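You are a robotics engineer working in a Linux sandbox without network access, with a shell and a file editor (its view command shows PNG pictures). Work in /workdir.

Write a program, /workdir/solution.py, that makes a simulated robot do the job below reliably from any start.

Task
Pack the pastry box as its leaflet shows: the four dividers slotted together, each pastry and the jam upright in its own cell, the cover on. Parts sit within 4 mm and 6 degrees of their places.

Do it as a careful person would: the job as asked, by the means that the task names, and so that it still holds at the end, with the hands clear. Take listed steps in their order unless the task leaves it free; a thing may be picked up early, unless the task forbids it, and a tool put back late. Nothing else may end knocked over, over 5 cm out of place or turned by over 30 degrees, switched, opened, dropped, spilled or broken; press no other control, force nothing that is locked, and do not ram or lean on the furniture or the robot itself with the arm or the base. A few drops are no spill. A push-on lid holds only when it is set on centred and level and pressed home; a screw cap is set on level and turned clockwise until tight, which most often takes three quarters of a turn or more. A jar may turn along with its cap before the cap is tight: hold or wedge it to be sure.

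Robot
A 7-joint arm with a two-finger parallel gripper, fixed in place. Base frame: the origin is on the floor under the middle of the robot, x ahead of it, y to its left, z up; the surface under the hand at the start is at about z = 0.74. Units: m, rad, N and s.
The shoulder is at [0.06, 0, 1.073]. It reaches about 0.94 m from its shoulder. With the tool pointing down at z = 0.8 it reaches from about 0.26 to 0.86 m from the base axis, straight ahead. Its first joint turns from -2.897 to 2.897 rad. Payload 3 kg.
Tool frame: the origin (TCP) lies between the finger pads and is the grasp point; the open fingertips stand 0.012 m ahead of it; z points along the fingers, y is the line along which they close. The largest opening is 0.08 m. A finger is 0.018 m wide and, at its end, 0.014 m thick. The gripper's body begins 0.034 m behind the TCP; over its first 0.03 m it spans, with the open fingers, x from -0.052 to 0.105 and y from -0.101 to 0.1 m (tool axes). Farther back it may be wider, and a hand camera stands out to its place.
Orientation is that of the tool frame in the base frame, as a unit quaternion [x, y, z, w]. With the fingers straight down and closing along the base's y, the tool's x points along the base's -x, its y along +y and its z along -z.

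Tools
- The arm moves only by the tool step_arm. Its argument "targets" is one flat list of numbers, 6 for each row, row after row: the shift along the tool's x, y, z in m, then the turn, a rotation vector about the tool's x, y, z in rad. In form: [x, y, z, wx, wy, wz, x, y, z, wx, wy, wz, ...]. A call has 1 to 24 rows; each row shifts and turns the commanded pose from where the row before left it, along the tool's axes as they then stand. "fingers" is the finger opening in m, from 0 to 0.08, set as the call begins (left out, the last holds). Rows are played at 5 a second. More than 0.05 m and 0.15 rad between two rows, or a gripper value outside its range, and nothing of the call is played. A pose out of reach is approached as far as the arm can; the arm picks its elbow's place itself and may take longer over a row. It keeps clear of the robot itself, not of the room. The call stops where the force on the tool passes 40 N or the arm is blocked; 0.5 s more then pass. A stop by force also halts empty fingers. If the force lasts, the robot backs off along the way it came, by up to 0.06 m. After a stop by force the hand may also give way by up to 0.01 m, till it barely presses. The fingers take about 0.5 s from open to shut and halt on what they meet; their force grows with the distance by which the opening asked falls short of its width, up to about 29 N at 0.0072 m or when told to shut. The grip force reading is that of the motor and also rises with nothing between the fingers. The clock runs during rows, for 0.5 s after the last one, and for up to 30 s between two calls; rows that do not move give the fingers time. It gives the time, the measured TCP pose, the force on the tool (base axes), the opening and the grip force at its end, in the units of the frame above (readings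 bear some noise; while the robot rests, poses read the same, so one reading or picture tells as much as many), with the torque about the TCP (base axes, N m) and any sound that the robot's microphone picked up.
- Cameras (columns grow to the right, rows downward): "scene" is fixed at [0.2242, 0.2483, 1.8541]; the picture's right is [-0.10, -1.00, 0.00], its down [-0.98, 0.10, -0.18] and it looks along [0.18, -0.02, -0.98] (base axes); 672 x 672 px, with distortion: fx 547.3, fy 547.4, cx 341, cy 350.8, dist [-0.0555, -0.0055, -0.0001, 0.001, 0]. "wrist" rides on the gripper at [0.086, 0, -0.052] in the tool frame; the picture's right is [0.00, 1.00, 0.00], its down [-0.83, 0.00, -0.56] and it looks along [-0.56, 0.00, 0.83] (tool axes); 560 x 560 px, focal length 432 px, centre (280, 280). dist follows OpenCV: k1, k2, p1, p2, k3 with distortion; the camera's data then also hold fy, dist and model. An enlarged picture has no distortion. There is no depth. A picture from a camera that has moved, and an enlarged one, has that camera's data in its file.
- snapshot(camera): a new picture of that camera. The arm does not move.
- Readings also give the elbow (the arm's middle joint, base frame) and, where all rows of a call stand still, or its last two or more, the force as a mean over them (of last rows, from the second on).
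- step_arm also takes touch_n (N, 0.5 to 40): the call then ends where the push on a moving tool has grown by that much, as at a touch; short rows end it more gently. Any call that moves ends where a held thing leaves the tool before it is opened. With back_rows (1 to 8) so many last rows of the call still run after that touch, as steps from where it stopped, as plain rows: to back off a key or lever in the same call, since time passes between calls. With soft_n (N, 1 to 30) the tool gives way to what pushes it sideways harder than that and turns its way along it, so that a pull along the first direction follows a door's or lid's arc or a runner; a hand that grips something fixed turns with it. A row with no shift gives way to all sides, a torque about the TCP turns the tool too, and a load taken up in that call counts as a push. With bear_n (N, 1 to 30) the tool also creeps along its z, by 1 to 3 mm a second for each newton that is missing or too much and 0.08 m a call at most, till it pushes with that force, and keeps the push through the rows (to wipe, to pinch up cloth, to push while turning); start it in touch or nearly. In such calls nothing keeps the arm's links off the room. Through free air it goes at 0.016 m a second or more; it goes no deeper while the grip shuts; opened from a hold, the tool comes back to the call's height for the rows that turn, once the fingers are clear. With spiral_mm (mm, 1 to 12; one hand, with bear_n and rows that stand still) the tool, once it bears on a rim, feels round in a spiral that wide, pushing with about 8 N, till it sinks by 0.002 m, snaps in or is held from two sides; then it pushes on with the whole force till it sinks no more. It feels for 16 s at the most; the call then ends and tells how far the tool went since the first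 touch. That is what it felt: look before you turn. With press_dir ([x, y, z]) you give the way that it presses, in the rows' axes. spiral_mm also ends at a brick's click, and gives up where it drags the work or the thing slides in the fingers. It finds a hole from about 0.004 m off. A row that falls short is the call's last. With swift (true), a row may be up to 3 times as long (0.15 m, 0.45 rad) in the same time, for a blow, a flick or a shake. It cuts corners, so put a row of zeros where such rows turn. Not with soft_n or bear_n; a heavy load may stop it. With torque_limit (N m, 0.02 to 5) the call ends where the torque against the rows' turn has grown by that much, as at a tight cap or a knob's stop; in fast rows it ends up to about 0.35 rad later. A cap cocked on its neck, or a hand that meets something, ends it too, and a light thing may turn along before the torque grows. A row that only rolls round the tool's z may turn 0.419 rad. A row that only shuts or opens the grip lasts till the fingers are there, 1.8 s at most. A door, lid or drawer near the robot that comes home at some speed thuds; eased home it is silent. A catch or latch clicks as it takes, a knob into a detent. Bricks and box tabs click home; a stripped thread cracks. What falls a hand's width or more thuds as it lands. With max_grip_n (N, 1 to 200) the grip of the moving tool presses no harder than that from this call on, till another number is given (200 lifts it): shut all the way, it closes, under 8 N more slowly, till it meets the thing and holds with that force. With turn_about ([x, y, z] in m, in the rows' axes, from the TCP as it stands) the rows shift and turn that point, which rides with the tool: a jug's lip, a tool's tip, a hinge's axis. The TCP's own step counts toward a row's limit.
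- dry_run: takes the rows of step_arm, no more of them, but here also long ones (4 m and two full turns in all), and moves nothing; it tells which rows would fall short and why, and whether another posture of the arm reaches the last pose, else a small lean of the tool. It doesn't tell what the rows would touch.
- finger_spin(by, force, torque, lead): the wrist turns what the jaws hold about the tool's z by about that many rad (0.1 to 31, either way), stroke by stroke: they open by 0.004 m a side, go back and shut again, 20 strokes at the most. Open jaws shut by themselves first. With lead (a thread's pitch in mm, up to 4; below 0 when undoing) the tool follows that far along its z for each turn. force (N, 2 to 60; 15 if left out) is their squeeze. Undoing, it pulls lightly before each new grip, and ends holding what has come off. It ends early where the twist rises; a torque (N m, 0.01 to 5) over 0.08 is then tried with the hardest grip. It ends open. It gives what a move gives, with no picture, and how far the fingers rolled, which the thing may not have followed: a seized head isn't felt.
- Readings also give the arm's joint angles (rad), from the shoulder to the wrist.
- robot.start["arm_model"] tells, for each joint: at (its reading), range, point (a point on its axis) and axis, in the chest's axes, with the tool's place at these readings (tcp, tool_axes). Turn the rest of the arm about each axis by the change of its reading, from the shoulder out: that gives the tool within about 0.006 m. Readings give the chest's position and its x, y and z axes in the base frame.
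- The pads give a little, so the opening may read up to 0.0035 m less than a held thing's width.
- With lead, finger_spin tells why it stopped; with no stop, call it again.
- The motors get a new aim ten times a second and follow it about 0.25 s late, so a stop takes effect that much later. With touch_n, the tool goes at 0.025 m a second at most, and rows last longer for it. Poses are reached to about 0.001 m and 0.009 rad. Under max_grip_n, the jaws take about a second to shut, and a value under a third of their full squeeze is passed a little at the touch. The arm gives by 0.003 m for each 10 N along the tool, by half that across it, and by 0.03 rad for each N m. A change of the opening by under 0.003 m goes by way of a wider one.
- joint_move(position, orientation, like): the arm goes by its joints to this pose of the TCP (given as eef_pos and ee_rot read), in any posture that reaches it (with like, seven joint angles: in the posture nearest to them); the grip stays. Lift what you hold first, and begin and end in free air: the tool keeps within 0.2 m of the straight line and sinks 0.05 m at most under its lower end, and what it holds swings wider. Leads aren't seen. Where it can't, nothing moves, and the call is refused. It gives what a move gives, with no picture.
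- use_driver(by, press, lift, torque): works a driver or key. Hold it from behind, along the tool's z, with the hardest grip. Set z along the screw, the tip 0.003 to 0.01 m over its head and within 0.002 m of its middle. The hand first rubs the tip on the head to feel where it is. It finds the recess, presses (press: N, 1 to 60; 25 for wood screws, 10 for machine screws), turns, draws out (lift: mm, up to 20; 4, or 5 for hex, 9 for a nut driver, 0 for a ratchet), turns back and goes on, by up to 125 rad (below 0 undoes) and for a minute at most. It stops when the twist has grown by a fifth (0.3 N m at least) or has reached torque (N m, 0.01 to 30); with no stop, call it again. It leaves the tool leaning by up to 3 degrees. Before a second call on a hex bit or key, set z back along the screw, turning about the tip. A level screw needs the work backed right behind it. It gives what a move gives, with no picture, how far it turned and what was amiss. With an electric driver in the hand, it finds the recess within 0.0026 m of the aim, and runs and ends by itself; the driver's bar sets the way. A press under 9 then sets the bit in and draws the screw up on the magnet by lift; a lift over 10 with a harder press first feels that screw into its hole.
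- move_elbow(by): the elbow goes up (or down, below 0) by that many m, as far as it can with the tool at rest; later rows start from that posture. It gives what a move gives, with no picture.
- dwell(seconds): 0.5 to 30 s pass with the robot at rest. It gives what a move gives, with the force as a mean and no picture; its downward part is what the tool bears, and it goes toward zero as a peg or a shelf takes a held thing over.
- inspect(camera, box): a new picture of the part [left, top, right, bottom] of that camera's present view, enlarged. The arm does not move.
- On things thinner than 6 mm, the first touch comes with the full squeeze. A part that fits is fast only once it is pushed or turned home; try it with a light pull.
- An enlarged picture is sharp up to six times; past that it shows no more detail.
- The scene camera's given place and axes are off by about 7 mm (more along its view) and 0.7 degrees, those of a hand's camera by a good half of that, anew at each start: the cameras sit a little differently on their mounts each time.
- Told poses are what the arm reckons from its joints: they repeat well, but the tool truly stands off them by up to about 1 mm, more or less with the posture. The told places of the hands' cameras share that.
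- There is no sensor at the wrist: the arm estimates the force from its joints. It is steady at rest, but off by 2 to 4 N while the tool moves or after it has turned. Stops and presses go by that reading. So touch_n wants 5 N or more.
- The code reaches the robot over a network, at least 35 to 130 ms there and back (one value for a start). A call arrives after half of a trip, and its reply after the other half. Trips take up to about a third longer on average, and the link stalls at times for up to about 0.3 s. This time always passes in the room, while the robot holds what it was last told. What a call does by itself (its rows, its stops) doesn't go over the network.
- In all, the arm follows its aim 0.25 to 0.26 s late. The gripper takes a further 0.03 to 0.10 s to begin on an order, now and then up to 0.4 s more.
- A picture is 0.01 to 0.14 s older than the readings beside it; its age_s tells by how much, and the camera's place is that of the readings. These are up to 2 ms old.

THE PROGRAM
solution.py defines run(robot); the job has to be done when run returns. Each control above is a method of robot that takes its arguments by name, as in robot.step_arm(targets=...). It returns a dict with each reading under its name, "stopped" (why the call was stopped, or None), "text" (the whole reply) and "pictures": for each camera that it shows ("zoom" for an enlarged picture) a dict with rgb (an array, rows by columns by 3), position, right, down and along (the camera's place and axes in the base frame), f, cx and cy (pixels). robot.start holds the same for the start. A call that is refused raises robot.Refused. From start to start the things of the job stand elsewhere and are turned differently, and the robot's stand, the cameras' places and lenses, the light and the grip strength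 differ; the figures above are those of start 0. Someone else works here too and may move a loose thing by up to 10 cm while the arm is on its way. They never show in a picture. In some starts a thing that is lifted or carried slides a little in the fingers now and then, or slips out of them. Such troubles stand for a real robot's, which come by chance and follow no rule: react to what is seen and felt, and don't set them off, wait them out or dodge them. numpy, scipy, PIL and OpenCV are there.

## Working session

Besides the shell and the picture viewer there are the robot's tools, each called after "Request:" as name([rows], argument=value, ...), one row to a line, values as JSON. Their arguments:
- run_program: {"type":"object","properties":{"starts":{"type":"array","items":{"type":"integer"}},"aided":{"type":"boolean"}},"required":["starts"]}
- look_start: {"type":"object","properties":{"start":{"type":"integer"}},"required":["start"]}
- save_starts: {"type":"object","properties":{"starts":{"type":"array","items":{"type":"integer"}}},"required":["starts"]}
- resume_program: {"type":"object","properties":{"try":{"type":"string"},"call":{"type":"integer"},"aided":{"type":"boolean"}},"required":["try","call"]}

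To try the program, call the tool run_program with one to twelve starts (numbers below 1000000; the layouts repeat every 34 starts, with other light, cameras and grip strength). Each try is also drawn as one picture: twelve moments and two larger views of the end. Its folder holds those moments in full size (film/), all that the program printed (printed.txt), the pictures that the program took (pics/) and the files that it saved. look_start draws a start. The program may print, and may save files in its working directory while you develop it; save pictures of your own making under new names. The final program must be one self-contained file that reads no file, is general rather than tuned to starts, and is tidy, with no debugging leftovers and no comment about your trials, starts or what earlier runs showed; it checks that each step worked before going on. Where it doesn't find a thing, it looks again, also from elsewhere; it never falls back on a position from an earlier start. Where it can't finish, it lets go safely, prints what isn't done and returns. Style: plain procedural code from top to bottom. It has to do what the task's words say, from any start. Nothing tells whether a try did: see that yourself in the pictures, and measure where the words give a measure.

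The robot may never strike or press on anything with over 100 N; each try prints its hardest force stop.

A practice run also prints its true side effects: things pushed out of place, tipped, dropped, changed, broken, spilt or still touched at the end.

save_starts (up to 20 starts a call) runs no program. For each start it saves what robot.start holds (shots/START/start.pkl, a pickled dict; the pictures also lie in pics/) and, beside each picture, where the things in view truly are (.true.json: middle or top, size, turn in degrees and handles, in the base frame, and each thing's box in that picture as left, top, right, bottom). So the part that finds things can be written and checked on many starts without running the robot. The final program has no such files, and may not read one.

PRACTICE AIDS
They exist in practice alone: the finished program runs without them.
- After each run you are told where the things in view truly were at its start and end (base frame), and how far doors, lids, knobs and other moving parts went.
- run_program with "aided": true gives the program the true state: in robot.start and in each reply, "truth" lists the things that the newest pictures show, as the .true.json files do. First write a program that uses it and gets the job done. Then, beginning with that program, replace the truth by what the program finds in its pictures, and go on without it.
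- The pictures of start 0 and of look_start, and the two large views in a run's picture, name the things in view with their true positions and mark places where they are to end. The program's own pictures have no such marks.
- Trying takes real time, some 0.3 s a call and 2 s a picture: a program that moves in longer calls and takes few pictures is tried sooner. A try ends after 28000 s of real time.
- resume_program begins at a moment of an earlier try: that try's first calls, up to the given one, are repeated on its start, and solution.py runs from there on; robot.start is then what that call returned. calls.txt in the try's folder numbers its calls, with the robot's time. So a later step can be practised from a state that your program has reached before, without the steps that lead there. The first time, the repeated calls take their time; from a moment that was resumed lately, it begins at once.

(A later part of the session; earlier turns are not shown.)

```bash
cd /workdir && cat dev/lab.py dev/replay.py dev/t7.py dev/t26.py dev/xlib.py dev/x1.py
```

```text
import glob, pickle, sys, time, os
for _f in sorted(glob.glob('/workdir/src/p*.py')): exec(compile(open(_f).read(),_f,'exec'))
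np.set_printoptions(precision=4,suppress=True,linewidth=200)
NAMES={'pastry box':'box','box cover':'cover','pastry pan':'pan','leaflet':'leaflet','long divider':'long divider','short divider':'short divider','mini chocolate roll':'chocolate roll','mini cinnamon swirl':'swirl','mini croissant':'croissant','mini brioche':'brioche','mini jam pot':'jam'}
def true_things(truth):
    out=[]
    for t in truth:
        k=NAMES.get(t['name'])
        if not k: continue
        c=np.array(t['centre']); R=turn(np.radians(t['yaw'])*Z)
        if k in DIVIDERS:
            P=pose(c,R@turn(np.pi/2*X) if 45<t['tilt']<135 else R)
        elif k=='leaflet': P=pose([c[0],c[1],.74]-R[:,1]*.0965,R)@MODELS[k].rests[0]
        else: P=pose([c[0],c[1],t['foot_top_z'][0]],R)
        out.append(new_thing(k,P))
    S=sorted([t for t in out if t.kind=='short divider'],key=lambda t:np.hypot(t.pose[0,3]-.06,t.pose[1,3]))
    if len(S)==2 and abs(spread(S[0].pose,S[1].pose)-.03)<.003 and S[0].pose[2,3]<.7525:
        y=unit(S[1].pose[:3,3]-S[0].pose[:3,3]); a=bearing(S[0].pose[:3,0]); y2=level(a+np.pi/2)
        if y2@y<0: y2=-y2
        c=(S[0].pose[:3,3]+S[1].pose[:3,3])/2-.03*y2; c[2]=.74
        out.append(new_thing('rack',pose(c,np.c_[np.cross(y2,Z),y2,Z])))
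    return out
def load(path):
    L=pickle.load(open(path,'rb')); V=[]; T=[]
    for l in L:
        for t in l['truth'] or []:
            if not any(t['name']==u['name'] and np.linalg.norm(np.array(t['centre'])-u['centre'])<.003 for u in T): T.append(t)
        if l['tag']=='scene' or l['pic']['position'][2]>1.35: continue
        v=new_view(l['pic'],l['pose'][0],l['gap']); v.tag=l['tag']; v.rgb=l['pic']['rgb']; V.append(v)
    job=SimpleNamespace(mount=MOUNT.copy(),things=[],doubt=.004,table=.74,mistakes=[],neutral=np.median([v.usual[1] for v in V if v.tag=='survey'] or [.17]))
    return job,V,true_things(T)
def calibrated(path):
    job,V,T=load(path); box=[t for t in T if t.kind=='box'][0]; b=new_thing('box',box.pose.copy())
    job.q=calibrate(job,b,[v for v in V if v.tag in('cal','survey')]); job.doubt=.001; job.table=b.pose[2,3]; job.box=b
    return job,V,T
def draw(job,view,things,scale=1,crop=None,size=None,base=None):
    im=(view.rgb if base is None else base)[:,:,::-1].copy(); o=np.zeros(2)
    if crop is not None:
        c=project(job,view,crop[0][None])[0]; r=crop[1]*view.f/np.linalg.norm(crop[0]-eye(job,view)[:3,3]); scale=size/(2*r); o=c-r
        im=cv2.warpAffine(im,np.array([[scale,0,-o[0]*scale],[0,scale,-o[1]*scale]]),(size,size),flags=cv2.INTER_CUBIC)
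    elif scale!=1: im=cv2.warpAffine(im,np.array([[scale,0,0],[0,scale,0.]]),(int(560*scale),)*2,flags=cv2.INTER_LINEAR)
    for t in things:
        rows=visible_edges(job,t,view); ok=in_sight(job,view,rows[:,:3],t)
        for p in (project(job,view,rows[ok,:3])-o)*scale: cv2.circle(im,tuple(np.int32(p*8)),8,(255,255,0),-1,cv2.LINE_AA,3)
    return im
def sheet(path,ims,cols):
    ims=list(ims)
    while len(ims)%cols: ims.append(np.zeros_like(ims[0]))
    cv2.imwrite(path,np.vstack([np.hstack(ims[i:i+cols]) for i in range(0,len(ims),cols)]))
def label(im,s):
    cv2.putText(im,s,(3,13),0,0.45,(255,255,255),1,cv2.LINE_AA); return im
def err(t,u):
    per=MODELS[t.kind].period
    return np.round(np.r_[(t.pose[:3,3]-u.pose[:3,3])*1000,np.degrees(wrap(bearing(t.pose[:3,0])-bearing(u.pose[:3,0]),per)) if per else 0],1)
exec(open('/workdir/dev/replay.py').read())
# usage: exec after lab.py; replay(run_dir, stop_at_call) -> job at that call (raises Stop inside)
class Stop(BaseException): pass
class Fake:
    replay=1
    class Refused(Exception): pass
    def __init__(s,d,stop=10**9):
        s.L=pickle.load(open(d+'/calls.pkl','rb')); s.i=0; s.stop=stop; s.start=s.full(s.L[0][2])
    def full(s,r):
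        r=dict(r); r['pictures']={k:dict(p,rgb=cv2.imdecode(p['rgb'],1)) for k,p in r.get('pictures',{}).items()}; return r
    def __getattr__(s,name):
        def call(**k):
            s.i+=1
            if s.i>s.stop or s.i>=len(s.L): raise Stop()
            n,k0,r=s.L[s.i]
            if n!=name: print('DIVERGED at',s.i,n,name); raise Stop()
            return s.full(r)
        return call
def rundir(x): return '/workdir/runs/'+x if os.path.isdir('/workdir/runs/'+x) else sorted(glob.glob('/workdir/runs/%s*'%x))[-1] if not os.path.isdir(x) else x
def views_of(d):
    """dict call number -> view (with rgb, truth)"""
    L=pickle.load(open(rundir(d)+'/calls.pkl','rb')); V={}; last=L[0][2]
    for i,(n,k,r) in enumerate(L):
        if 'eef_pos' in r: last=r
        if n=='snapshot' and 'wrist' in r['pictures']:
            p=dict(r['pictures']['wrist']); p['rgb']=cv2.imdecode(p['rgb'],1)
            v=new_view(p,last['eef_pos'],last['finger_gap']); v.rgb=p['rgb']; v.truth=r.get('truth'); v.n=i; V[i]=v
    return V
def job_of(d,V=None):
    """job calibrated from the run's first views, using truth for the box's start"""
    V=V or views_of(d); first=[V[k] for k in sorted(V)[:13]]
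    T=[]
    for v in first:
        for t in v.truth or []:
            if not any(t['name']==u['name'] and np.linalg.norm(np.array(t['centre'])-u['centre'])<.003 for u in T): T.append(t)
    T=true_things(T); box=[t for t in T if t.kind=='box'][0]
    job=SimpleNamespace(mount=MOUNT.copy(),things=[],doubt=.004,table=.74,mistakes=[],held=None,lost=[],neutral=np.median([v.usual[1] for v in first[:5]]))
    b=new_thing('box',box.pose.copy()); job.q=calibrate(job,b,first); job.doubt=.001; job.box=b
    return job,V,T
exec(open('dev/lab.py').read()); exec(open('dev/truth.py').read())
def desc(p):
    g=p.grip; st=posture(p.thing.pose@g.pose)
    return '%s r%.2f c%.1f u%d tip%d lean%d gap%d drop%.1f'%(p.thing.kind[:5],np.hypot(p.thing.pose[0,3]-.06,p.thing.pose[1,3]),p.cost,g.touch[0]/MM,g.touch[2]/MM-5,np.degrees(np.linalg.norm(st[4:])),p.take.gap/MM,p.lay.drop/MM)
for i in map(int,sys.argv[1:]):
    T=true_things([t for t in things(i) if not(t['name']=='leaflet' and t['centre'][0]<0.3 and t['centre'][1]>.9)])
    job=SimpleNamespace(things=T,table=.74,held=None); box=[t for t in T if t.kind=='box'][0]; done=[]; out=[]; t0=time.time()
    for kind,goal in places_in_box():
        C=[t for t in T if t.kind==kind and not any(t is d for d in done)]
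        if not C: continue
        p=best_plan(job,C,box.pose@goal)
        if p is None:
            g=[(g.cost+k.cost,g,k,t) for t in C for g in grips_of(kind) for k in [taking(job,t,g)] if k]
            if g:
                c,g,k,t=min(g,key=lambda a:a[0]); out.append('PARK '+desc(SimpleNamespace(thing=t,grip=g,take=k,cost=c,lay=SimpleNamespace(drop=0))))
            else: t=C[0]; out.append('NONE %s r%.3f'%(kind,np.hypot(t.pose[0,3]-.06,t.pose[1,3])))
            t.pose=box.pose@goal
        else:
            t=p.thing; 
            if p.cost>2.6: out.append(desc(p))
            t.pose=p.lay.end
        done.append(t)
    print(i,'%.0fs'%(time.time()-t0),' | '.join(out),flush=True)
exec(open('dev/lab.py').read())
import re
def picture_shift(job,thing,a,b):
    mask=np.zeros(a.maps.shape[:2],np.uint8)
    for polygon,_,_ in contours(job,thing,a): cv2.fillConvexPoly(mask,polygon.astype(np.int32),1)
    mask&=open_pixels(job,a,())
    mask=mask.astype(bool)
    def detail(v):
        g=cv2.GaussianBlur(v.maps,(0,0),1.2); d=np.abs(cv2.Sobel(g,cv2.CV_32F,0,1)).sum(2); d=np.minimum(d,.6); return d-cv2.GaussianBlur(d,(0,0),5)
    A,B=detail(a),detail(b)
    sc=np.array([np.corrcoef(A[mask],np.roll(B,-k,0)[mask])[0,1] for k in range(-30,31)])
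    return np.argmax(sc)-30,sc.max(),sc[30]
for d in sys.argv[1:]:
    job,V,T=job_of(d); job.things=[]; out=[]
    D=open(rundir(d)+'/debug.txt').read().split('\n'); first=None
    for l in D:
        if 'refit pick_up' in l:
            first=V[int(l.split()[0])]; k=re.search(r'(\w+)@',l).group(1); kind=[p for p in PASTRIES if p.startswith(k)][0]
            C=[t for t in true_things(first.truth) if t.kind==kind]; u=min(C,key=lambda t:np.linalg.norm(t.pose[:3,3]-first.tool[:3,3])) if C else None
            if u is None or spread(u.pose,first.tool)>.03: first=None
        if ' hold ' in l and first and kind[:3] in l and len(out)<26:
            out.append('%s %d/%.2f'%(kind[:2],*picture_shift(job,u,first,V[int(l.split()[0])])[:2]))
    print(d[4:],' '.join(out))

import os,re
np.set_printoptions(precision=1,suppress=True,linewidth=200)
NAMES={'pastry box':'box','box cover':'cover','pastry pan':'pan','leaflet':'leaflet','long divider':'long divider','short divider':'short divider','mini chocolate roll':'chocolate roll','mini cinnamon swirl':'swirl','mini croissant':'croissant','mini brioche':'brioche','mini jam pot':'jam'}
def true_things(truth):
    out=[]
    for t in truth:
        k=NAMES.get(t['name'])
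        if not k: continue
        c=np.array(t['centre']); R=turn(np.radians(t['yaw'])*Z)
        if k in DIVIDERS:
            P=pose(c,R@turn(np.pi/2*X) if 45<t['tilt']<135 else R)
        elif k=='leaflet': P=pose([c[0],c[1],.74]-R[:,1]*.0965,R)@MODELS[k].rests[0]
        else: P=pose([c[0],c[1],t['foot_top_z'][0]],R)
        out.append(new_thing(k,P))
    S=sorted([t for t in out if t.kind=='short divider'],key=lambda t:np.hypot(t.pose[0,3]-.06,t.pose[1,3]))
    if len(S)==2 and abs(spread(S[0].pose,S[1].pose)-.03)<.003 and S[0].pose[2,3]<.7525:
        y=unit(S[1].pose[:3,3]-S[0].pose[:3,3]); a=bearing(S[0].pose[:3,0]); y2=level(a+np.pi/2)
        if y2@y<0: y2=-y2
        c=(S[0].pose[:3,3]+S[1].pose[:3,3])/2-.03*y2; c[2]=.74
        out.append(new_thing('rack',pose(c,np.c_[np.cross(y2,Z),y2,Z])))
    return out

def xjob(robot):
    job=SimpleNamespace(robot=robot,reading=robot.start,gap=.08,held=None,hold=None,things=[],lost=[],contents=[],mistakes=[],side=.8,mount=MOUNT,doubt=.001,table=.74,neutral=.17)
    job.tool=measured(job); job.things=true_things([t for t in robot.start['truth'] if not(t['name']=='leaflet' and t['centre'][0]<0.3 and t['centre'][1]>.9)])
    m=re.search(r'start(\d+)',os.getcwd()); job.number=int(m.group(1)) if m else None
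    return job
def nearest(job,name,p):
    return min([t for t in job.reading['truth'] if name in t['name']],key=lambda t:np.linalg.norm(np.array(t['centre'])-p))
def snap(job,name):
    r=job.robot.snapshot(camera='wrist'); cv2.imwrite(name+'.png',r['pictures']['wrist']['rgb'][:,:,::-1]); return r
def run(robot):
    job=xjob(robot); v=(job.number//34)%6 if job.number is not None else np.random.randint(6)
    print('cwd',os.getcwd(),'variant',v)
    rack=known(job,'rack'); div=[t for t in job.things if t.kind=='long divider' and abs(t.pose[2,2])<.5][0]
    job.things=[t for t in job.things if t is not div]
    c=div.pose[:3,3]; ax=div.pose[:3,0]*np.sign(div.pose[:3,0]@(c-rack.pose[:3,3]))
    out=rack.pose[:3,1]*np.sign(rack.pose[:3,1]@(c-rack.pose[:3,3])); rx=np.cross(out,Z); rx*=np.sign(rx@ax)
    end=rack.pose[:3,3]+.062*out
    def say(s):
        t=nearest(job,'long divider',job.reading['eef_pos']); m=measured(job)
        print(s,'tip',np.r_[(m[:3,3]-end)@rx,(m[:3,3]-end)@out,m[2,3]-.752]*1000,'div',np.r_[(t['centre']-end)@rx,(t['centre']-end)@out,t['centre'][2]-.74]*1000,'yaw',t['yaw'],'tilt',t['tilt'],'gap %.1f'%(job.reading['finger_gap']*1000),job.reading['wrist_force'],(job.reading['stopped'] or '')[:40])
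    h=bearing(-ax); h=h if -1.9<wrap(h-bearing(c-SHOULDER))<3.1 and abs(wrap(h-bearing(c-SHOULDER)-.8))<2.2 else h+np.pi
    sg=np.sign(level(h)@ax); h2=bearing(sg*rx)
    u=.030
    tool=pose(np.r_[(c+u*ax)[:2],.7526],downward(h))
    travel(job,shifted(tool,.08*Z)); snap(job,'a'); set_fingers(job,.03); move(job,[tool],touch_n=6); say('down')
    set_fingers(job,0,4); say('pinch'); move(job,[shifted(tool,.02*Z)]); say('lift')
    def at(y,z,x=u,roll=0):
        return pose(end+x*rx+y*MM*out+(12+z)*MM*Z,turn(np.radians(roll)*np.cross(Z,out))@downward(h2))
    d=(3,3,7,8.5,5,6)[v]
    move(job,[at(10-d,20)]); move(job,[at(10-d,9)]); say('over'); snap(job,'b')
    if v in (0,1,4):
        move(job,[at(10-d,1.8,roll=3)],touch_n=10); say('pressed')
        if v!=0: set_fingers(job,.026); say('opened')
        else: move(job,[at(0,1.8,roll=3)],touch_n=10); say('shifted')
    else:
        set_fingers(job,.026); say('dropped')
    if v!=0:
        snap(job,'c')
        move(job,[at(10-d,12),at(3,12,0)],fingers=.036); move(job,[at(3,1.8,0,3)],touch_n=6); say('down2')
        move(job,[at(-0.5,1.8,0,3)],touch_n=6); say('shifted')
    set_fingers(job,0,7); say('closed 7'); set_fingers(job,0,200); say('closed 200'); snap(job,'d')
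    move(job,[shifted(job.tool,.03*Z)]); say('lifted')
```

View /workdir/start0/pics/000_scene.png

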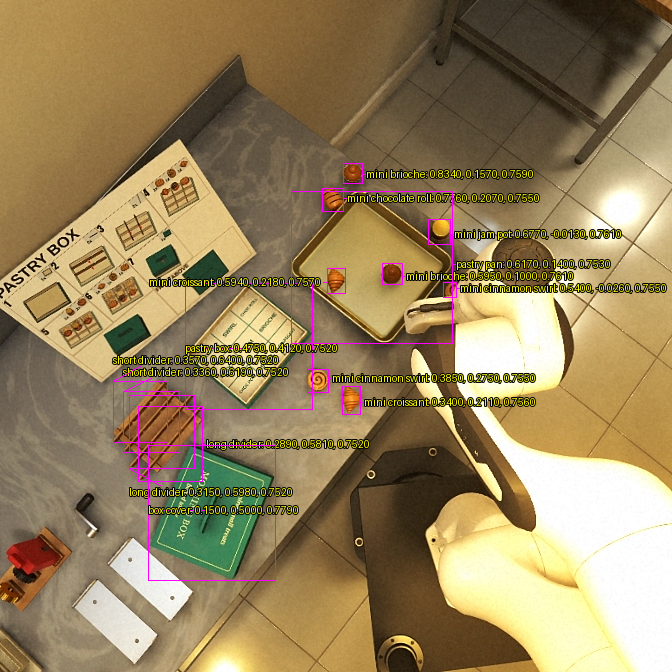

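```bash
cd /workdir && grep -l "create_group" dev/*.py; for f in t21 t22 t24; do echo "## $f"; cat dev/$f.py; done; cat dev/truth.py
```

```text
## t21
exec(open('/workdir/dev/lab.py').read())
for d in sys.argv[1:]:
    V=views_of(d); ks=sorted(V)[:5]; views=[V[k] for k in ks]
    T=[]
    for v in views:
        for t in v.truth or []:
            if not any(t['name']==u['name'] and np.linalg.norm(np.array(t['centre'])-u['centre'])<.003 for u in T): T.append(t)
    T=true_things(T); tb=[t for t in T if t.kind=='box'][0]
    job=SimpleNamespace(mount=MOUNT.copy(),things=[],doubt=.004,table=.74,mistakes=[],held=None,lost=[],neutral=np.median([v.usual[1] for v in views]))
    side=bearing(views[2].tool[:3,3]-SHOULDER)
    ch=new_chart(job,views,SHOULDER+.5*level(side),.7)
    s=d+' '
    for g in sweep(job,ch,'box',np.eye(4),3):
        sc=g.score; fit(job,fit(job,g,views,20*MM),views,6*MM)
        singles=[fit(job,new_thing('box',g.pose),[v],10*MM) for v in views]
        print(d,'score %.2f match %.2f seen %.2f'%(sc,g.match,g.seen),err(g,tb),['%.2f/%.2f'%(t.match,t.seen) for t in singles if t.seen>0])
## t22
import pickle,sys,re
for d in sys.argv[1:]:
    L=pickle.load(open('runs/%s/calls.pkl'%d,'rb')); D=open('runs/%s/debug.txt'%d).read().split('\n')
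    picks=[(int(l.split()[0]),l) for l in D if '  pick_up ' in l]
    cur=None
    for i,(n,k,r) in enumerate(L):
        if n!='step_arm': continue
        if k.get('fingers')==0 and k.get('max_grip_n',200)<100:
            l=[l for j,l in picks if j<i][-1]
            cur=[d[-6:],str(i),re.search(r'pick_up (\w+)',l).group(1),re.search(r'tip\S+ across\S+',l).group(0)]; t0=r['t']
        elif 'fingers' in k and cur: print(' '.join(cur)); cur=None
        if cur: cur.append('%.0f:%.1f%s'%(r['t']-t0,r['finger_gap']*1000,'!' if r['stopped'] and 'left' in r['stopped'] else ''))
## t24
exec(open('dev/lab.py').read())
job,V,T=calibrated('runs/009_start23/log.pkl')
print([(t.kind,np.round(t.pose[:3,3],3)) for t in T if t.kind in DIVIDERS+('rack','pan')])
ims=[v.rgb[:,:,::-1] for v in V if v.tag=='rack'][:2]+[v.rgb[:,:,::-1] for v in V if v.tag=='survey'][1:2]
sheet('view/a.png',ims,3)
import json, pickle, numpy as np
def things(i):
    out=[]
    for cam in ('scene','wrist'):
        for th in json.load(open(f'/workdir/shots/{i}/pics/000_{cam}.true.json'))['things']:
            if not any(o['name']==th['name'] and o['centre']==th['centre'] for o in out): out.append(th)
    return out
```

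```bash
cd /workdir && N=30 W=140 python dev/sum.py 015_start5 015_start6 015_start9 015_start13; grep -h " hold \(long\|short\|cover\)" runs/015*/debug.txt | awk '{print $4,$9,$10,$11,$12,$13,$14}' | head -30 | tr '\n' ';'
```

```text
== 015_start13 fills 16 90 END real 651s The box is packed.
   126 TRUE pastry box now [0.522, 0.366, 0.752] -32.0 0 nearest old 3 mm
   167 hold swirl@[551 412 794] m0.86 s0.83 err[1 -0 -1] gap 40.3 CHANGED 2.2 1.3
   227 hold jam@[522 366 794] m0.86 s0.70 err[0 0 -0] gap 38.3 CHANGED 0.9 2.0
   276 pick_up swirl@[914 182 740] m0.73 s1.00 err[0 -1 0] u0 tip21 across90 lean34 spin2.9 r0.87 cost2.8 gap57 PARK[0.719 0.168]
   308 hold swirl@[492 319 795] m0.78 s0.80 err[-0 -1 0] gap 40.3 CHANGED 2.3 8.2
   319 pick_up crois@[866 251 740] m0.83 s0.89 err[0 -0 0] -1deg u0 tip16 across90 lean18 spin2.0 r0.84 cost2.4 gap53 PARK[0.719 0.168]
== 015_start5 fills 17 52 END real 681s The box is packed.
   15 found box@[293 451 740] m0.61 s1.00 err[-4 1 0] -0deg
   15 found cover@[85 632 740] m0.61 s1.00 err[-3 -4 0] -180deg
   166 hold swirl@[242 468 792] m0.85 s0.81 err[-2 -0 -2] tilt4 gap 40.0 CHANGED 4.0 5.5
   170 hold swirl@[243 468 793] m0.84 s0.84 err[-3 0 -3] tilt3 gap 40.0 CHANGED 1.6 4.0
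   274 STOP stopped in row 11: the held thing left the tool; the commanded pose is [0.4397 0.3445 0.8264] [2.0 0.0 1.3] 0.0288
   275 lose choco@[441 343 794] m0.78 s0.59 err[-109 59 53] 7deg
   295 STOP stopped in row 9: the held thing left the tool; the commanded pose is [0.3599 0.3693 0.8256] [3.7 -2.6 -0.3] 0.035
   296 lose choco@[361 368 793] m0.84 s0.74 err[-9 18 52] -0deg tilt6
   319 hold choco@[323 374 795] m0.85 s0.74 err[0 -1 -1] 0deg tilt6 gap 46.6 CHANGED 2.1 0.5
   361 STOP stopped in row 11: the held thing left the tool; the commanded pose is [0.4299 0.3792 0.8228] [-3.2 0.6 0.2] 0.0174
   362 lose crois@[430 379 794] m0.75 s0.83 err[-38 128 53] -3deg
== 015_start6 fills 15 71 END real 628s The box is packed.
   34 found brioc@[548 51 740] m0.88 s1.00 err[193 -201 1]
   163 hold swirl@[364 523 793] m0.86 s0.80 err[1 -0 -2] gap 39.9 CHANGED 2.8 3.3
   182 STOP stopped in row 3: the held thing left the tool; the commanded pose is [0.6048 0.1757 0.8232] [0.7 -0.7 -2.2] 0.0224
   183 lose choco@[605 176 794] m0.77 s0.89 err[9 6 53] -4deg
   183 = pick_up False gap 0.0 (13s)
== 015_start9 fills 18 77 END real 719s The box is packed.
   133 TRUE mini croissant now [0.838, 0.287, 0.756] 2.0 0 nearest old 80 mm
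   134 lose crois@[760 271 740] m0.10 s1.00 err[-78 -16 0] 5deg
   134 = pick_up False gap 79.9
   199 STOP stopped in row 3: the held thing left the tool; the commanded pose is [0.5617 -0.0470 0.8000] [-0.5 -0.1 -0.8] 0.0235
   200 lose choco@[562 -47 771] m0.79 s0.89 err[2 -0 31] 1deg
   200 = pick_up False gap 0.0 (13s)
   241 hold brioc@[382 400 795] m0.71 s0.72 err[-0 -0 1] gap 17.7 CHANGED 0.6 5.4
   262 hold jam@[429 359 794] m0.83 s0.63 err[-0 -1 0] gap 38.8 CHANGED 0.4 2.0
   327 hold swirl@[391 316 796] m0.81 s0.83 err[-0 -1 1] gap 40.5 CHANGED 2.7 8.4
   339 pick_up crois@[702 11 740] m0.83 s0.99 err[0 -0 0] 0deg u0 tip16 across90 lean21 spin0.6 r0.64 cost2.5 gap48 PARK[0.639 0.115]
   369 hold crois@[443 273 798] m0.67 s0.83 err[3 -2 4] 0deg tilt4 gap 35.4 CHANGED 5.3 0.3
   369 put_away held
   371 hold crois@[595 164 792] m0.74 s0.81 err[1 0 1] 0deg tilt4 gap 35.4 CHANGED 3.8 6.2
long s0.40 err[0 1 2] 0deg gap;long s0.40 err[-0 1 0] -0deg gap;short@[403 err[-0 -1 -1] 0deg gap 2.4;short@[464 err[-1 -0 -1] -0deg gap 2.2;cover@[437 err[2 0 -1] -0deg tilt1 gap;long s0.40 err[0 -0 0] 0deg gap;long s0.38 err[0 -0 -0] 0deg gap;short@[494 err[-0 -1 0] 0deg gap 2.3;short@[548 err[-1 -1 0] 0deg gap 2.3;cover@[522 err[0 -0 -0] 0deg gap 4.6;long s0.40 err[-1 1 -0] 0deg gap;long s0.40 err[-1 0 -1] 0deg gap;short@[286 err[-1 0 -0] 0deg gap 2.0;short@[304 err[-2 0 -0] -0deg gap 2.2;cover@[295 err[-1 -1 0] 0deg gap 4.6;long s0.38 err[1 0 0] -0deg gap;long s0.35 err[0 0 0] 0deg gap;short@[363 err[1 -1 -0] 0deg gap 2.3;short@[418 err[1 -1 0] 0deg gap 2.3;cover@[391 err[0 -0 0] 0deg gap 4.6;long s0.40 err[0 -0 -0] -0deg gap;long s0.36 err[0 1 0] 1deg gap;short@[405 err[-1 -1 -0] -0deg gap 2.0;short@[451 err[-1 -0 -0] 0deg gap 2.0;cover@[428 err[-0 0 0] -0deg gap 4.8;
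```

```bash
cd /workdir && for d in 016_start23 016_start57 016_start91 016_start125 017_start23 017_start57 017_start91; do echo "# $d"; cut -c1-150 runs/$d/printed.txt | grep -v "^cwd" | tail -8; done 2>/dev/null | cut -c1-128 | head -70; diff dev/x1.py dev/x2.py | head -40
```

```text
# 016_start23
pinch tip [79.4 18.   1.7] div [48.1 19.   1. ] yaw -39.0 tilt 90 gap 0.0 [0.5, 0.3, -0.8] 
lift tip [78.4 17.5 20.6] div [48.1 19.   1. ] yaw -39.0 tilt 90 gap 0.0 [-0.9, -1.2, -2.4] 
over tip [30.3  7.1  9. ] div [48.1 19.   1. ] yaw -39.0 tilt 90 gap 0.0 [0.2, 1.2, -2.2] 
pressed tip [28.6  6.6  4.1] div [48.1 19.   1. ] yaw -39.0 tilt 90 gap 0.0 [0.1, -2.1, 3.5] stopped in row 2: the force on the 
shifted tip [28.8  1.1  6.1] div [48.1 19.   1. ] yaw -39.0 tilt 90 gap 0.0 [-0.8, 0.3, 0.1] stopped in row 3: the force on the 
closed 7 tip [29.1  1.1  6.4] div [48.1 19.   1. ] yaw -39.0 tilt 90 gap 0.0 [-0.8, 1.6, -1.0] 
closed 200 tip [29.1  1.1  6.4] div [48.1 19.   1. ] yaw -39.0 tilt 90 gap 0.0 [-1.2, 1.6, -0.6] 
lifted tip [29.2  0.8 35.8] div [48.1 19.   1. ] yaw -39.0 tilt 90 gap 0.0 [0.6, 3.4, -0.7] 
# 016_start57
over tip [30.   7.8  9.5] div [-0.7  8.4  9. ] yaw -45.0 tilt 92 gap 20.0 [0.8, 0.0, 0.3] 
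pressed tip [29.3  6.6  6.8] div [-0.7  7.   8. ] yaw -45.0 tilt 102 gap 20.0 [-0.9, -0.3, 0.9] stopped in row 2: the force on t
opened tip [29.3  6.6  6.8] div [-0.7  7.   6. ] yaw -45.0 tilt 118 gap 26.0 [-1.5, -0.4, 0.0] 
down2 tip [0.7 2.3 6.5] div [-0.7  7.   6. ] yaw -45.0 tilt 118 gap 35.9 [-0.2, -0.8, 0.6] stopped in row 2: the force on the to
shifted tip [0.6 2.  5.9] div [-0.7  7.   6. ] yaw -45.0 tilt 118 gap 35.9 [0.5, -0.1, 1.1] stopped in row 2: the force on the t
closed 7 tip [1.1 1.6 8.7] div [-0.7  5.6  7. ] yaw -45.0 tilt 126 gap 9.4 [-0.3, -1.7, 3.4] 
closed 200 tip [ 1.5  0.3 13.7] div [-0.7  4.2  9. ] yaw -45.0 tilt 146 gap 4.4 [0.2, -3.4, 13.2] 
lifted tip [ 1.3  1.9 36.6] div [-0.7  1.3 29. ] yaw -45.0 tilt 179 gap 1.8 [0.4, -0.5, -0.1] 
# 016_start91
lift tip [78.3 18.  20.2] div [47.4 15.5 19. ] yaw -40.0 tilt 89 gap 19.9 [-0.8, 0.7, -2.0] 
over tip [30.3  3.1  9.3] div [-0.7  2.8 10. ] yaw -45.0 tilt 90 gap 19.9 [-0.5, 0.6, -0.3] 
dropped tip [30.3  3.1  9.3] div [-0.7  4.2  7. ] yaw -45.0 tilt 125 gap 25.9 [-0.4, 0.6, -0.1] 
down2 tip [0.1 3.1 5.4] div [-0.7  4.2  7. ] yaw -45.0 tilt 125 gap 35.9 [0.2, -1.2, 0.6] stopped in row 2: the force on the too
shifted tip [0.1 1.5 5.6] div [-0.7  4.2  7. ] yaw -45.0 tilt 125 gap 35.9 [-1.0, -1.0, 2.4] stopped in row 2: the force on the 
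closed 7 tip [0.4 1.4 7.9] div [-0.7  4.2  8. ] yaw -45.0 tilt 135 gap 9.9 [-0.2, -1.7, 5.1] 
closed 200 tip [ 0.7  1.5 10.3] div [-0.   3.5  9. ] yaw -45.0 tilt 147 gap 6.6 [-2.0, -2.8, 11.0] 
lifted tip [ 0.4  1.7 36.2] div [-0.7  1.3 32. ] yaw -45.0 tilt 179 gap 2.5 [-1.1, -0.3, -1.2] 
# 016_start125
lift tip [78.4 18.5 20.1] div [48.1 16.2 19. ] yaw -40.0 tilt 91 gap 19.8 [-0.3, 0.2, -0.5] 
over tip [29.8  1.1  9. ] div [-0.7  1.3 10. ] yaw -45.0 tilt 91 gap 19.8 [0.3, -0.5, 0.6] 
dropped tip [29.9  1.1  9.1] div [-0.7  4.2  7. ] yaw -45.0 tilt 125 gap 25.7 [0.1, -0.8, 0.1] 
down2 tip [0.1 2.2 6. ] div [-0.7  4.2  7. ] yaw -45.0 tilt 125 gap 35.7 [-1.7, -0.3, 1.6] stopped in row 2: the force on the to
shifted tip [-0.1  0.6  6.3] div [-0.7  4.2  7. ] yaw -45.0 tilt 125 gap 35.7 [1.4, -0.6, 0.9] stopped in row 2: the force on th
closed 7 tip [-0.   0.5  7.6] div [-0.   3.5  7. ] yaw -45.0 tilt 129 gap 10.5 [0.9, 0.1, 2.5] 
closed 200 tip [ 0.1  0.2 11.7] div [-0.7  2.8  9. ] yaw -45.0 tilt 147 gap 5.6 [-0.9, -1.4, 10.2] 
lifted tip [-0.4  1.6 36.3] div [-1.4  0.6 32. ] yaw -45.0 tilt 178 gap 1.9 [0.6, 0.4, -0.6] 
# 017_start23
croissant 30 5 gap 0.0 0.0 rise 19.3 shift [ 55. -69.   0.] lift [ 55. -69.   0.] dyaw 2.0 tilt 0
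croissant 40 5 gap 23.0 24.1 rise 20.6 shift [2. 2. 0.] lift [2. 2. 0.] dyaw 0.0 tilt 0
croissant 50 5 gap 23.0 23.8 rise 20.1 shift [2. 2. 0.] lift [3. 2. 0.] dyaw 0.0 tilt 0
croissant 60 5 gap 21.2 22.0 rise 20.5 shift [2. 4. 0.] lift [2. 3. 0.] dyaw -2.0 tilt 0
croissant 75 5 gap 15.8 24.1 rise 22.8 shift [0. 1. 0.] lift [0. 1. 0.] dyaw 0.0 tilt 0
croissant 90 4 gap 18.4 20.2 rise 22.5 shift [1. 1. 0.] lift [1. 0. 0.] dyaw -2.0 tilt 0
croissant -45 5 gap 39.6 39.6 rise 0.0 shift [ 2. -3.  0.] lift [ 1. -4. 12.] dyaw -6.0 tilt 1
croissant -60 5 gap 22.0 24.5 rise 20.2 shift [ 1. -1.  0.] lift [ 1. -1.  0.] dyaw -1.0 tilt 0
# 017_start57
croissant 20 15 gap 24.2 12.4 rise 11.4 shift [1. 0. 0.] lift [2. 0. 0.] dyaw 1.0 tilt 0
croissant 30 15 gap 21.6 17.7 rise 12.8 shift [0. 0. 0.] lift [0. 1. 0.] dyaw 0.0 tilt 0
croissant 30 10 gap 26.0 26.2 rise 15.7 shift [3. 2. 0.] lift [2. 2. 0.] dyaw -1.0 tilt 0
croissant 40 10 gap 18.9 18.9 rise 18.8 shift [1. 1. 0.] lift [2. 1. 0.] dyaw 1.0 tilt 0
croissant 50 10 gap 22.1 22.3 rise 17.3 shift [1. 1. 0.] lift [1. 1. 0.] dyaw -1.0 tilt 0
croissant 60 10 gap 41.6 31.5 rise 1.4 shift [1. 2. 0.] lift [0. 1. 0.] dyaw 7.0 tilt 0
croissant -40 8 gap 22.1 23.0 rise 20.0 shift [2. 0. 0.] lift [2. 0. 0.] dyaw 4.0 tilt 0
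croissant 40 14 gap 37.5 27.8 rise 0.3 shift [0. 1. 0.] lift [0. 1. 0.] dyaw -3.0 tilt 0
# 017_start91
chocolate 20 16 gap 0.0 0.0 rise 14.5 shift [1. 0. 0.] lift [1. 0. 0.] dyaw 7.0 tilt 0
chocolate 30 16 gap 0.0 0.0 rise 14.8 shift [-1.  2.  0.] lift [-1.  2.  0.] dyaw 12.0 tilt 0
chocolate 30 8 gap 43.4 42.9 rise 0.2 shift [-2. -1.  1.] lift [-3. -1. 11.] dyaw 8.0 tilt 1
chocolate 45 8 gap 49.7 49.7 rise 0.1 shift [0. 0. 1.] lift [ 0.  0. 12.] dyaw 0.0 tilt 1
chocolate 60 8 gap 50.7 50.7 rise -0.3 shift [-1.  0.  1.] lift [-1. -1. 13.] dyaw 0.0 tilt 1
chocolate 70 16 gap 49.3 49.3 rise 0.1 shift [0. 0. 1.] lift [ 0.  0. 13.] dyaw -1.0 tilt 0
chocolate 45 16 gap 49.1 49.1 rise 0.0 shift [0. 0. 1.] lift [ 0.  0. 12.] dyaw 1.0 tilt 0
chocolate 60 16 gap 50.4 50.4 rise -0.1 shift [0. 1. 1.] lift [-1.  0. 13.] dyaw 0.0 tilt 0
2,33c2,25
<     job=xjob(robot); v=(job.number//34)%6 if job.number is not None else np.random.randint(6)
<     print('cwd',os.getcwd(),'variant',v)
<     rack=known(job,'rack'); div=[t for t in job.things if t.kind=='long divider' and abs(t.pose[2,2])<.5][0]
<     job.things=[t for t in job.things if t is not div]
<     c=div.pose[:3,3]; ax=div.pose[:3,0]*np.sign(div.pose[:3,0]@(c-rack.pose[:3,3]))
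<     out=rack.pose[:3,1]*np.sign(rack.pose[:3,1]@(c-rack.pose[:3,3])); rx=np.cross(out,Z); rx*=np.sign(rx@ax)
<     end=rack.pose[:3,3]+.062*out
<     def say(s):
<         t=nearest(job,'long divider',job.reading['eef_pos']); m=measured(job)
<         print(s,'tip',np.r_[(m[:3,3]-end)@rx,(m[:3,3]-end)@out,m[2,3]-.752]*1000,'div',np.r_[(t['centre']-end)@rx,(t['centre']-end)@out,t['centre'][2]-.74]*1000,'yaw',t['yaw'],'tilt',t['tilt'],'gap %.1f'%(job.reading['finger_gap']*1000),job.reading['wrist_force'],(job.reading['stopped'] or '')[:40])
<     h=bearing(-ax); h=h if -1.9<wrap(h-bearing(c-SHOULDER))<3.1 and abs(wrap(h-bearing(c-SHOULDER)-.8))<2.2 else h+np.pi
<     sg=np.sign(level(h)@ax); h2=bearing(sg*rx)
<     u=.030
<     tool=pose(np.r_[(c+u*ax)[:2],.7526],downward(h))
<     travel(job,shifted(tool,.08*Z)); snap(job,'a'); set_fingers(job,.03); move(job,[tool],touch_n=6); say('down')
<     set_fingers(job,0,4); say('pinch'); move(job,[shifted(tool,.02*Z)]); say('lift')
<     def at(y,z,x=u,roll=0):
<         return pose(end+x*rx+y*MM*out+(12+z)*MM*Z,turn(np.radians(roll)*np.cross(Z,out))@downward(h2))
<     d=(3,3,7,8.5,5,6)[v]
<     move(job,[at(10-d,20)]); move(job,[at(10-d,9)]); say('over'); snap(job,'b')
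<     if v in (0,1,4):
<         move(job,[at(10-d,1.8,roll=3)],touch_n=10); say('pressed')
<         if v!=0: set_fingers(job,.026); say('opened')
<         else: move(job,[at(0,1.8,roll=3)],touch_n=10); say('shifted')
<     else:
<         set_fingers(job,.026); say('dropped')
<     if v!=0:
<         snap(job,'c')
<         move(job,[at(10-d,12),at(3,12,0)],fingers=.036); move(job,[at(3,1.8,0,3)],touch_n=6); say('down2')
<         move(job,[at(-0.5,1.8,0,3)],touch_n=6); say('shifted')
<     set_fingers(job,0,7); say('closed 7'); set_fingers(job,0,200); say('closed 200'); snap(job,'d')
<     move(job,[shifted(job.tool,.03*Z)]); say('lifted')
---
>     job=xjob(robot); v=job.number//34
>     spot=np.array([.47,.53,0]) if job.number%34==23 else None
>     tool=pose(np.r_[spot[:2],.752+.005],downward(bearing(spot)+1.5))
>     travel(job,shifted(tool,.08*Z))
>     for gap in (.03,.06,.004):
>         set_fingers(job,gap); move(job,[tool]); job.tool=tool; out=[]
```

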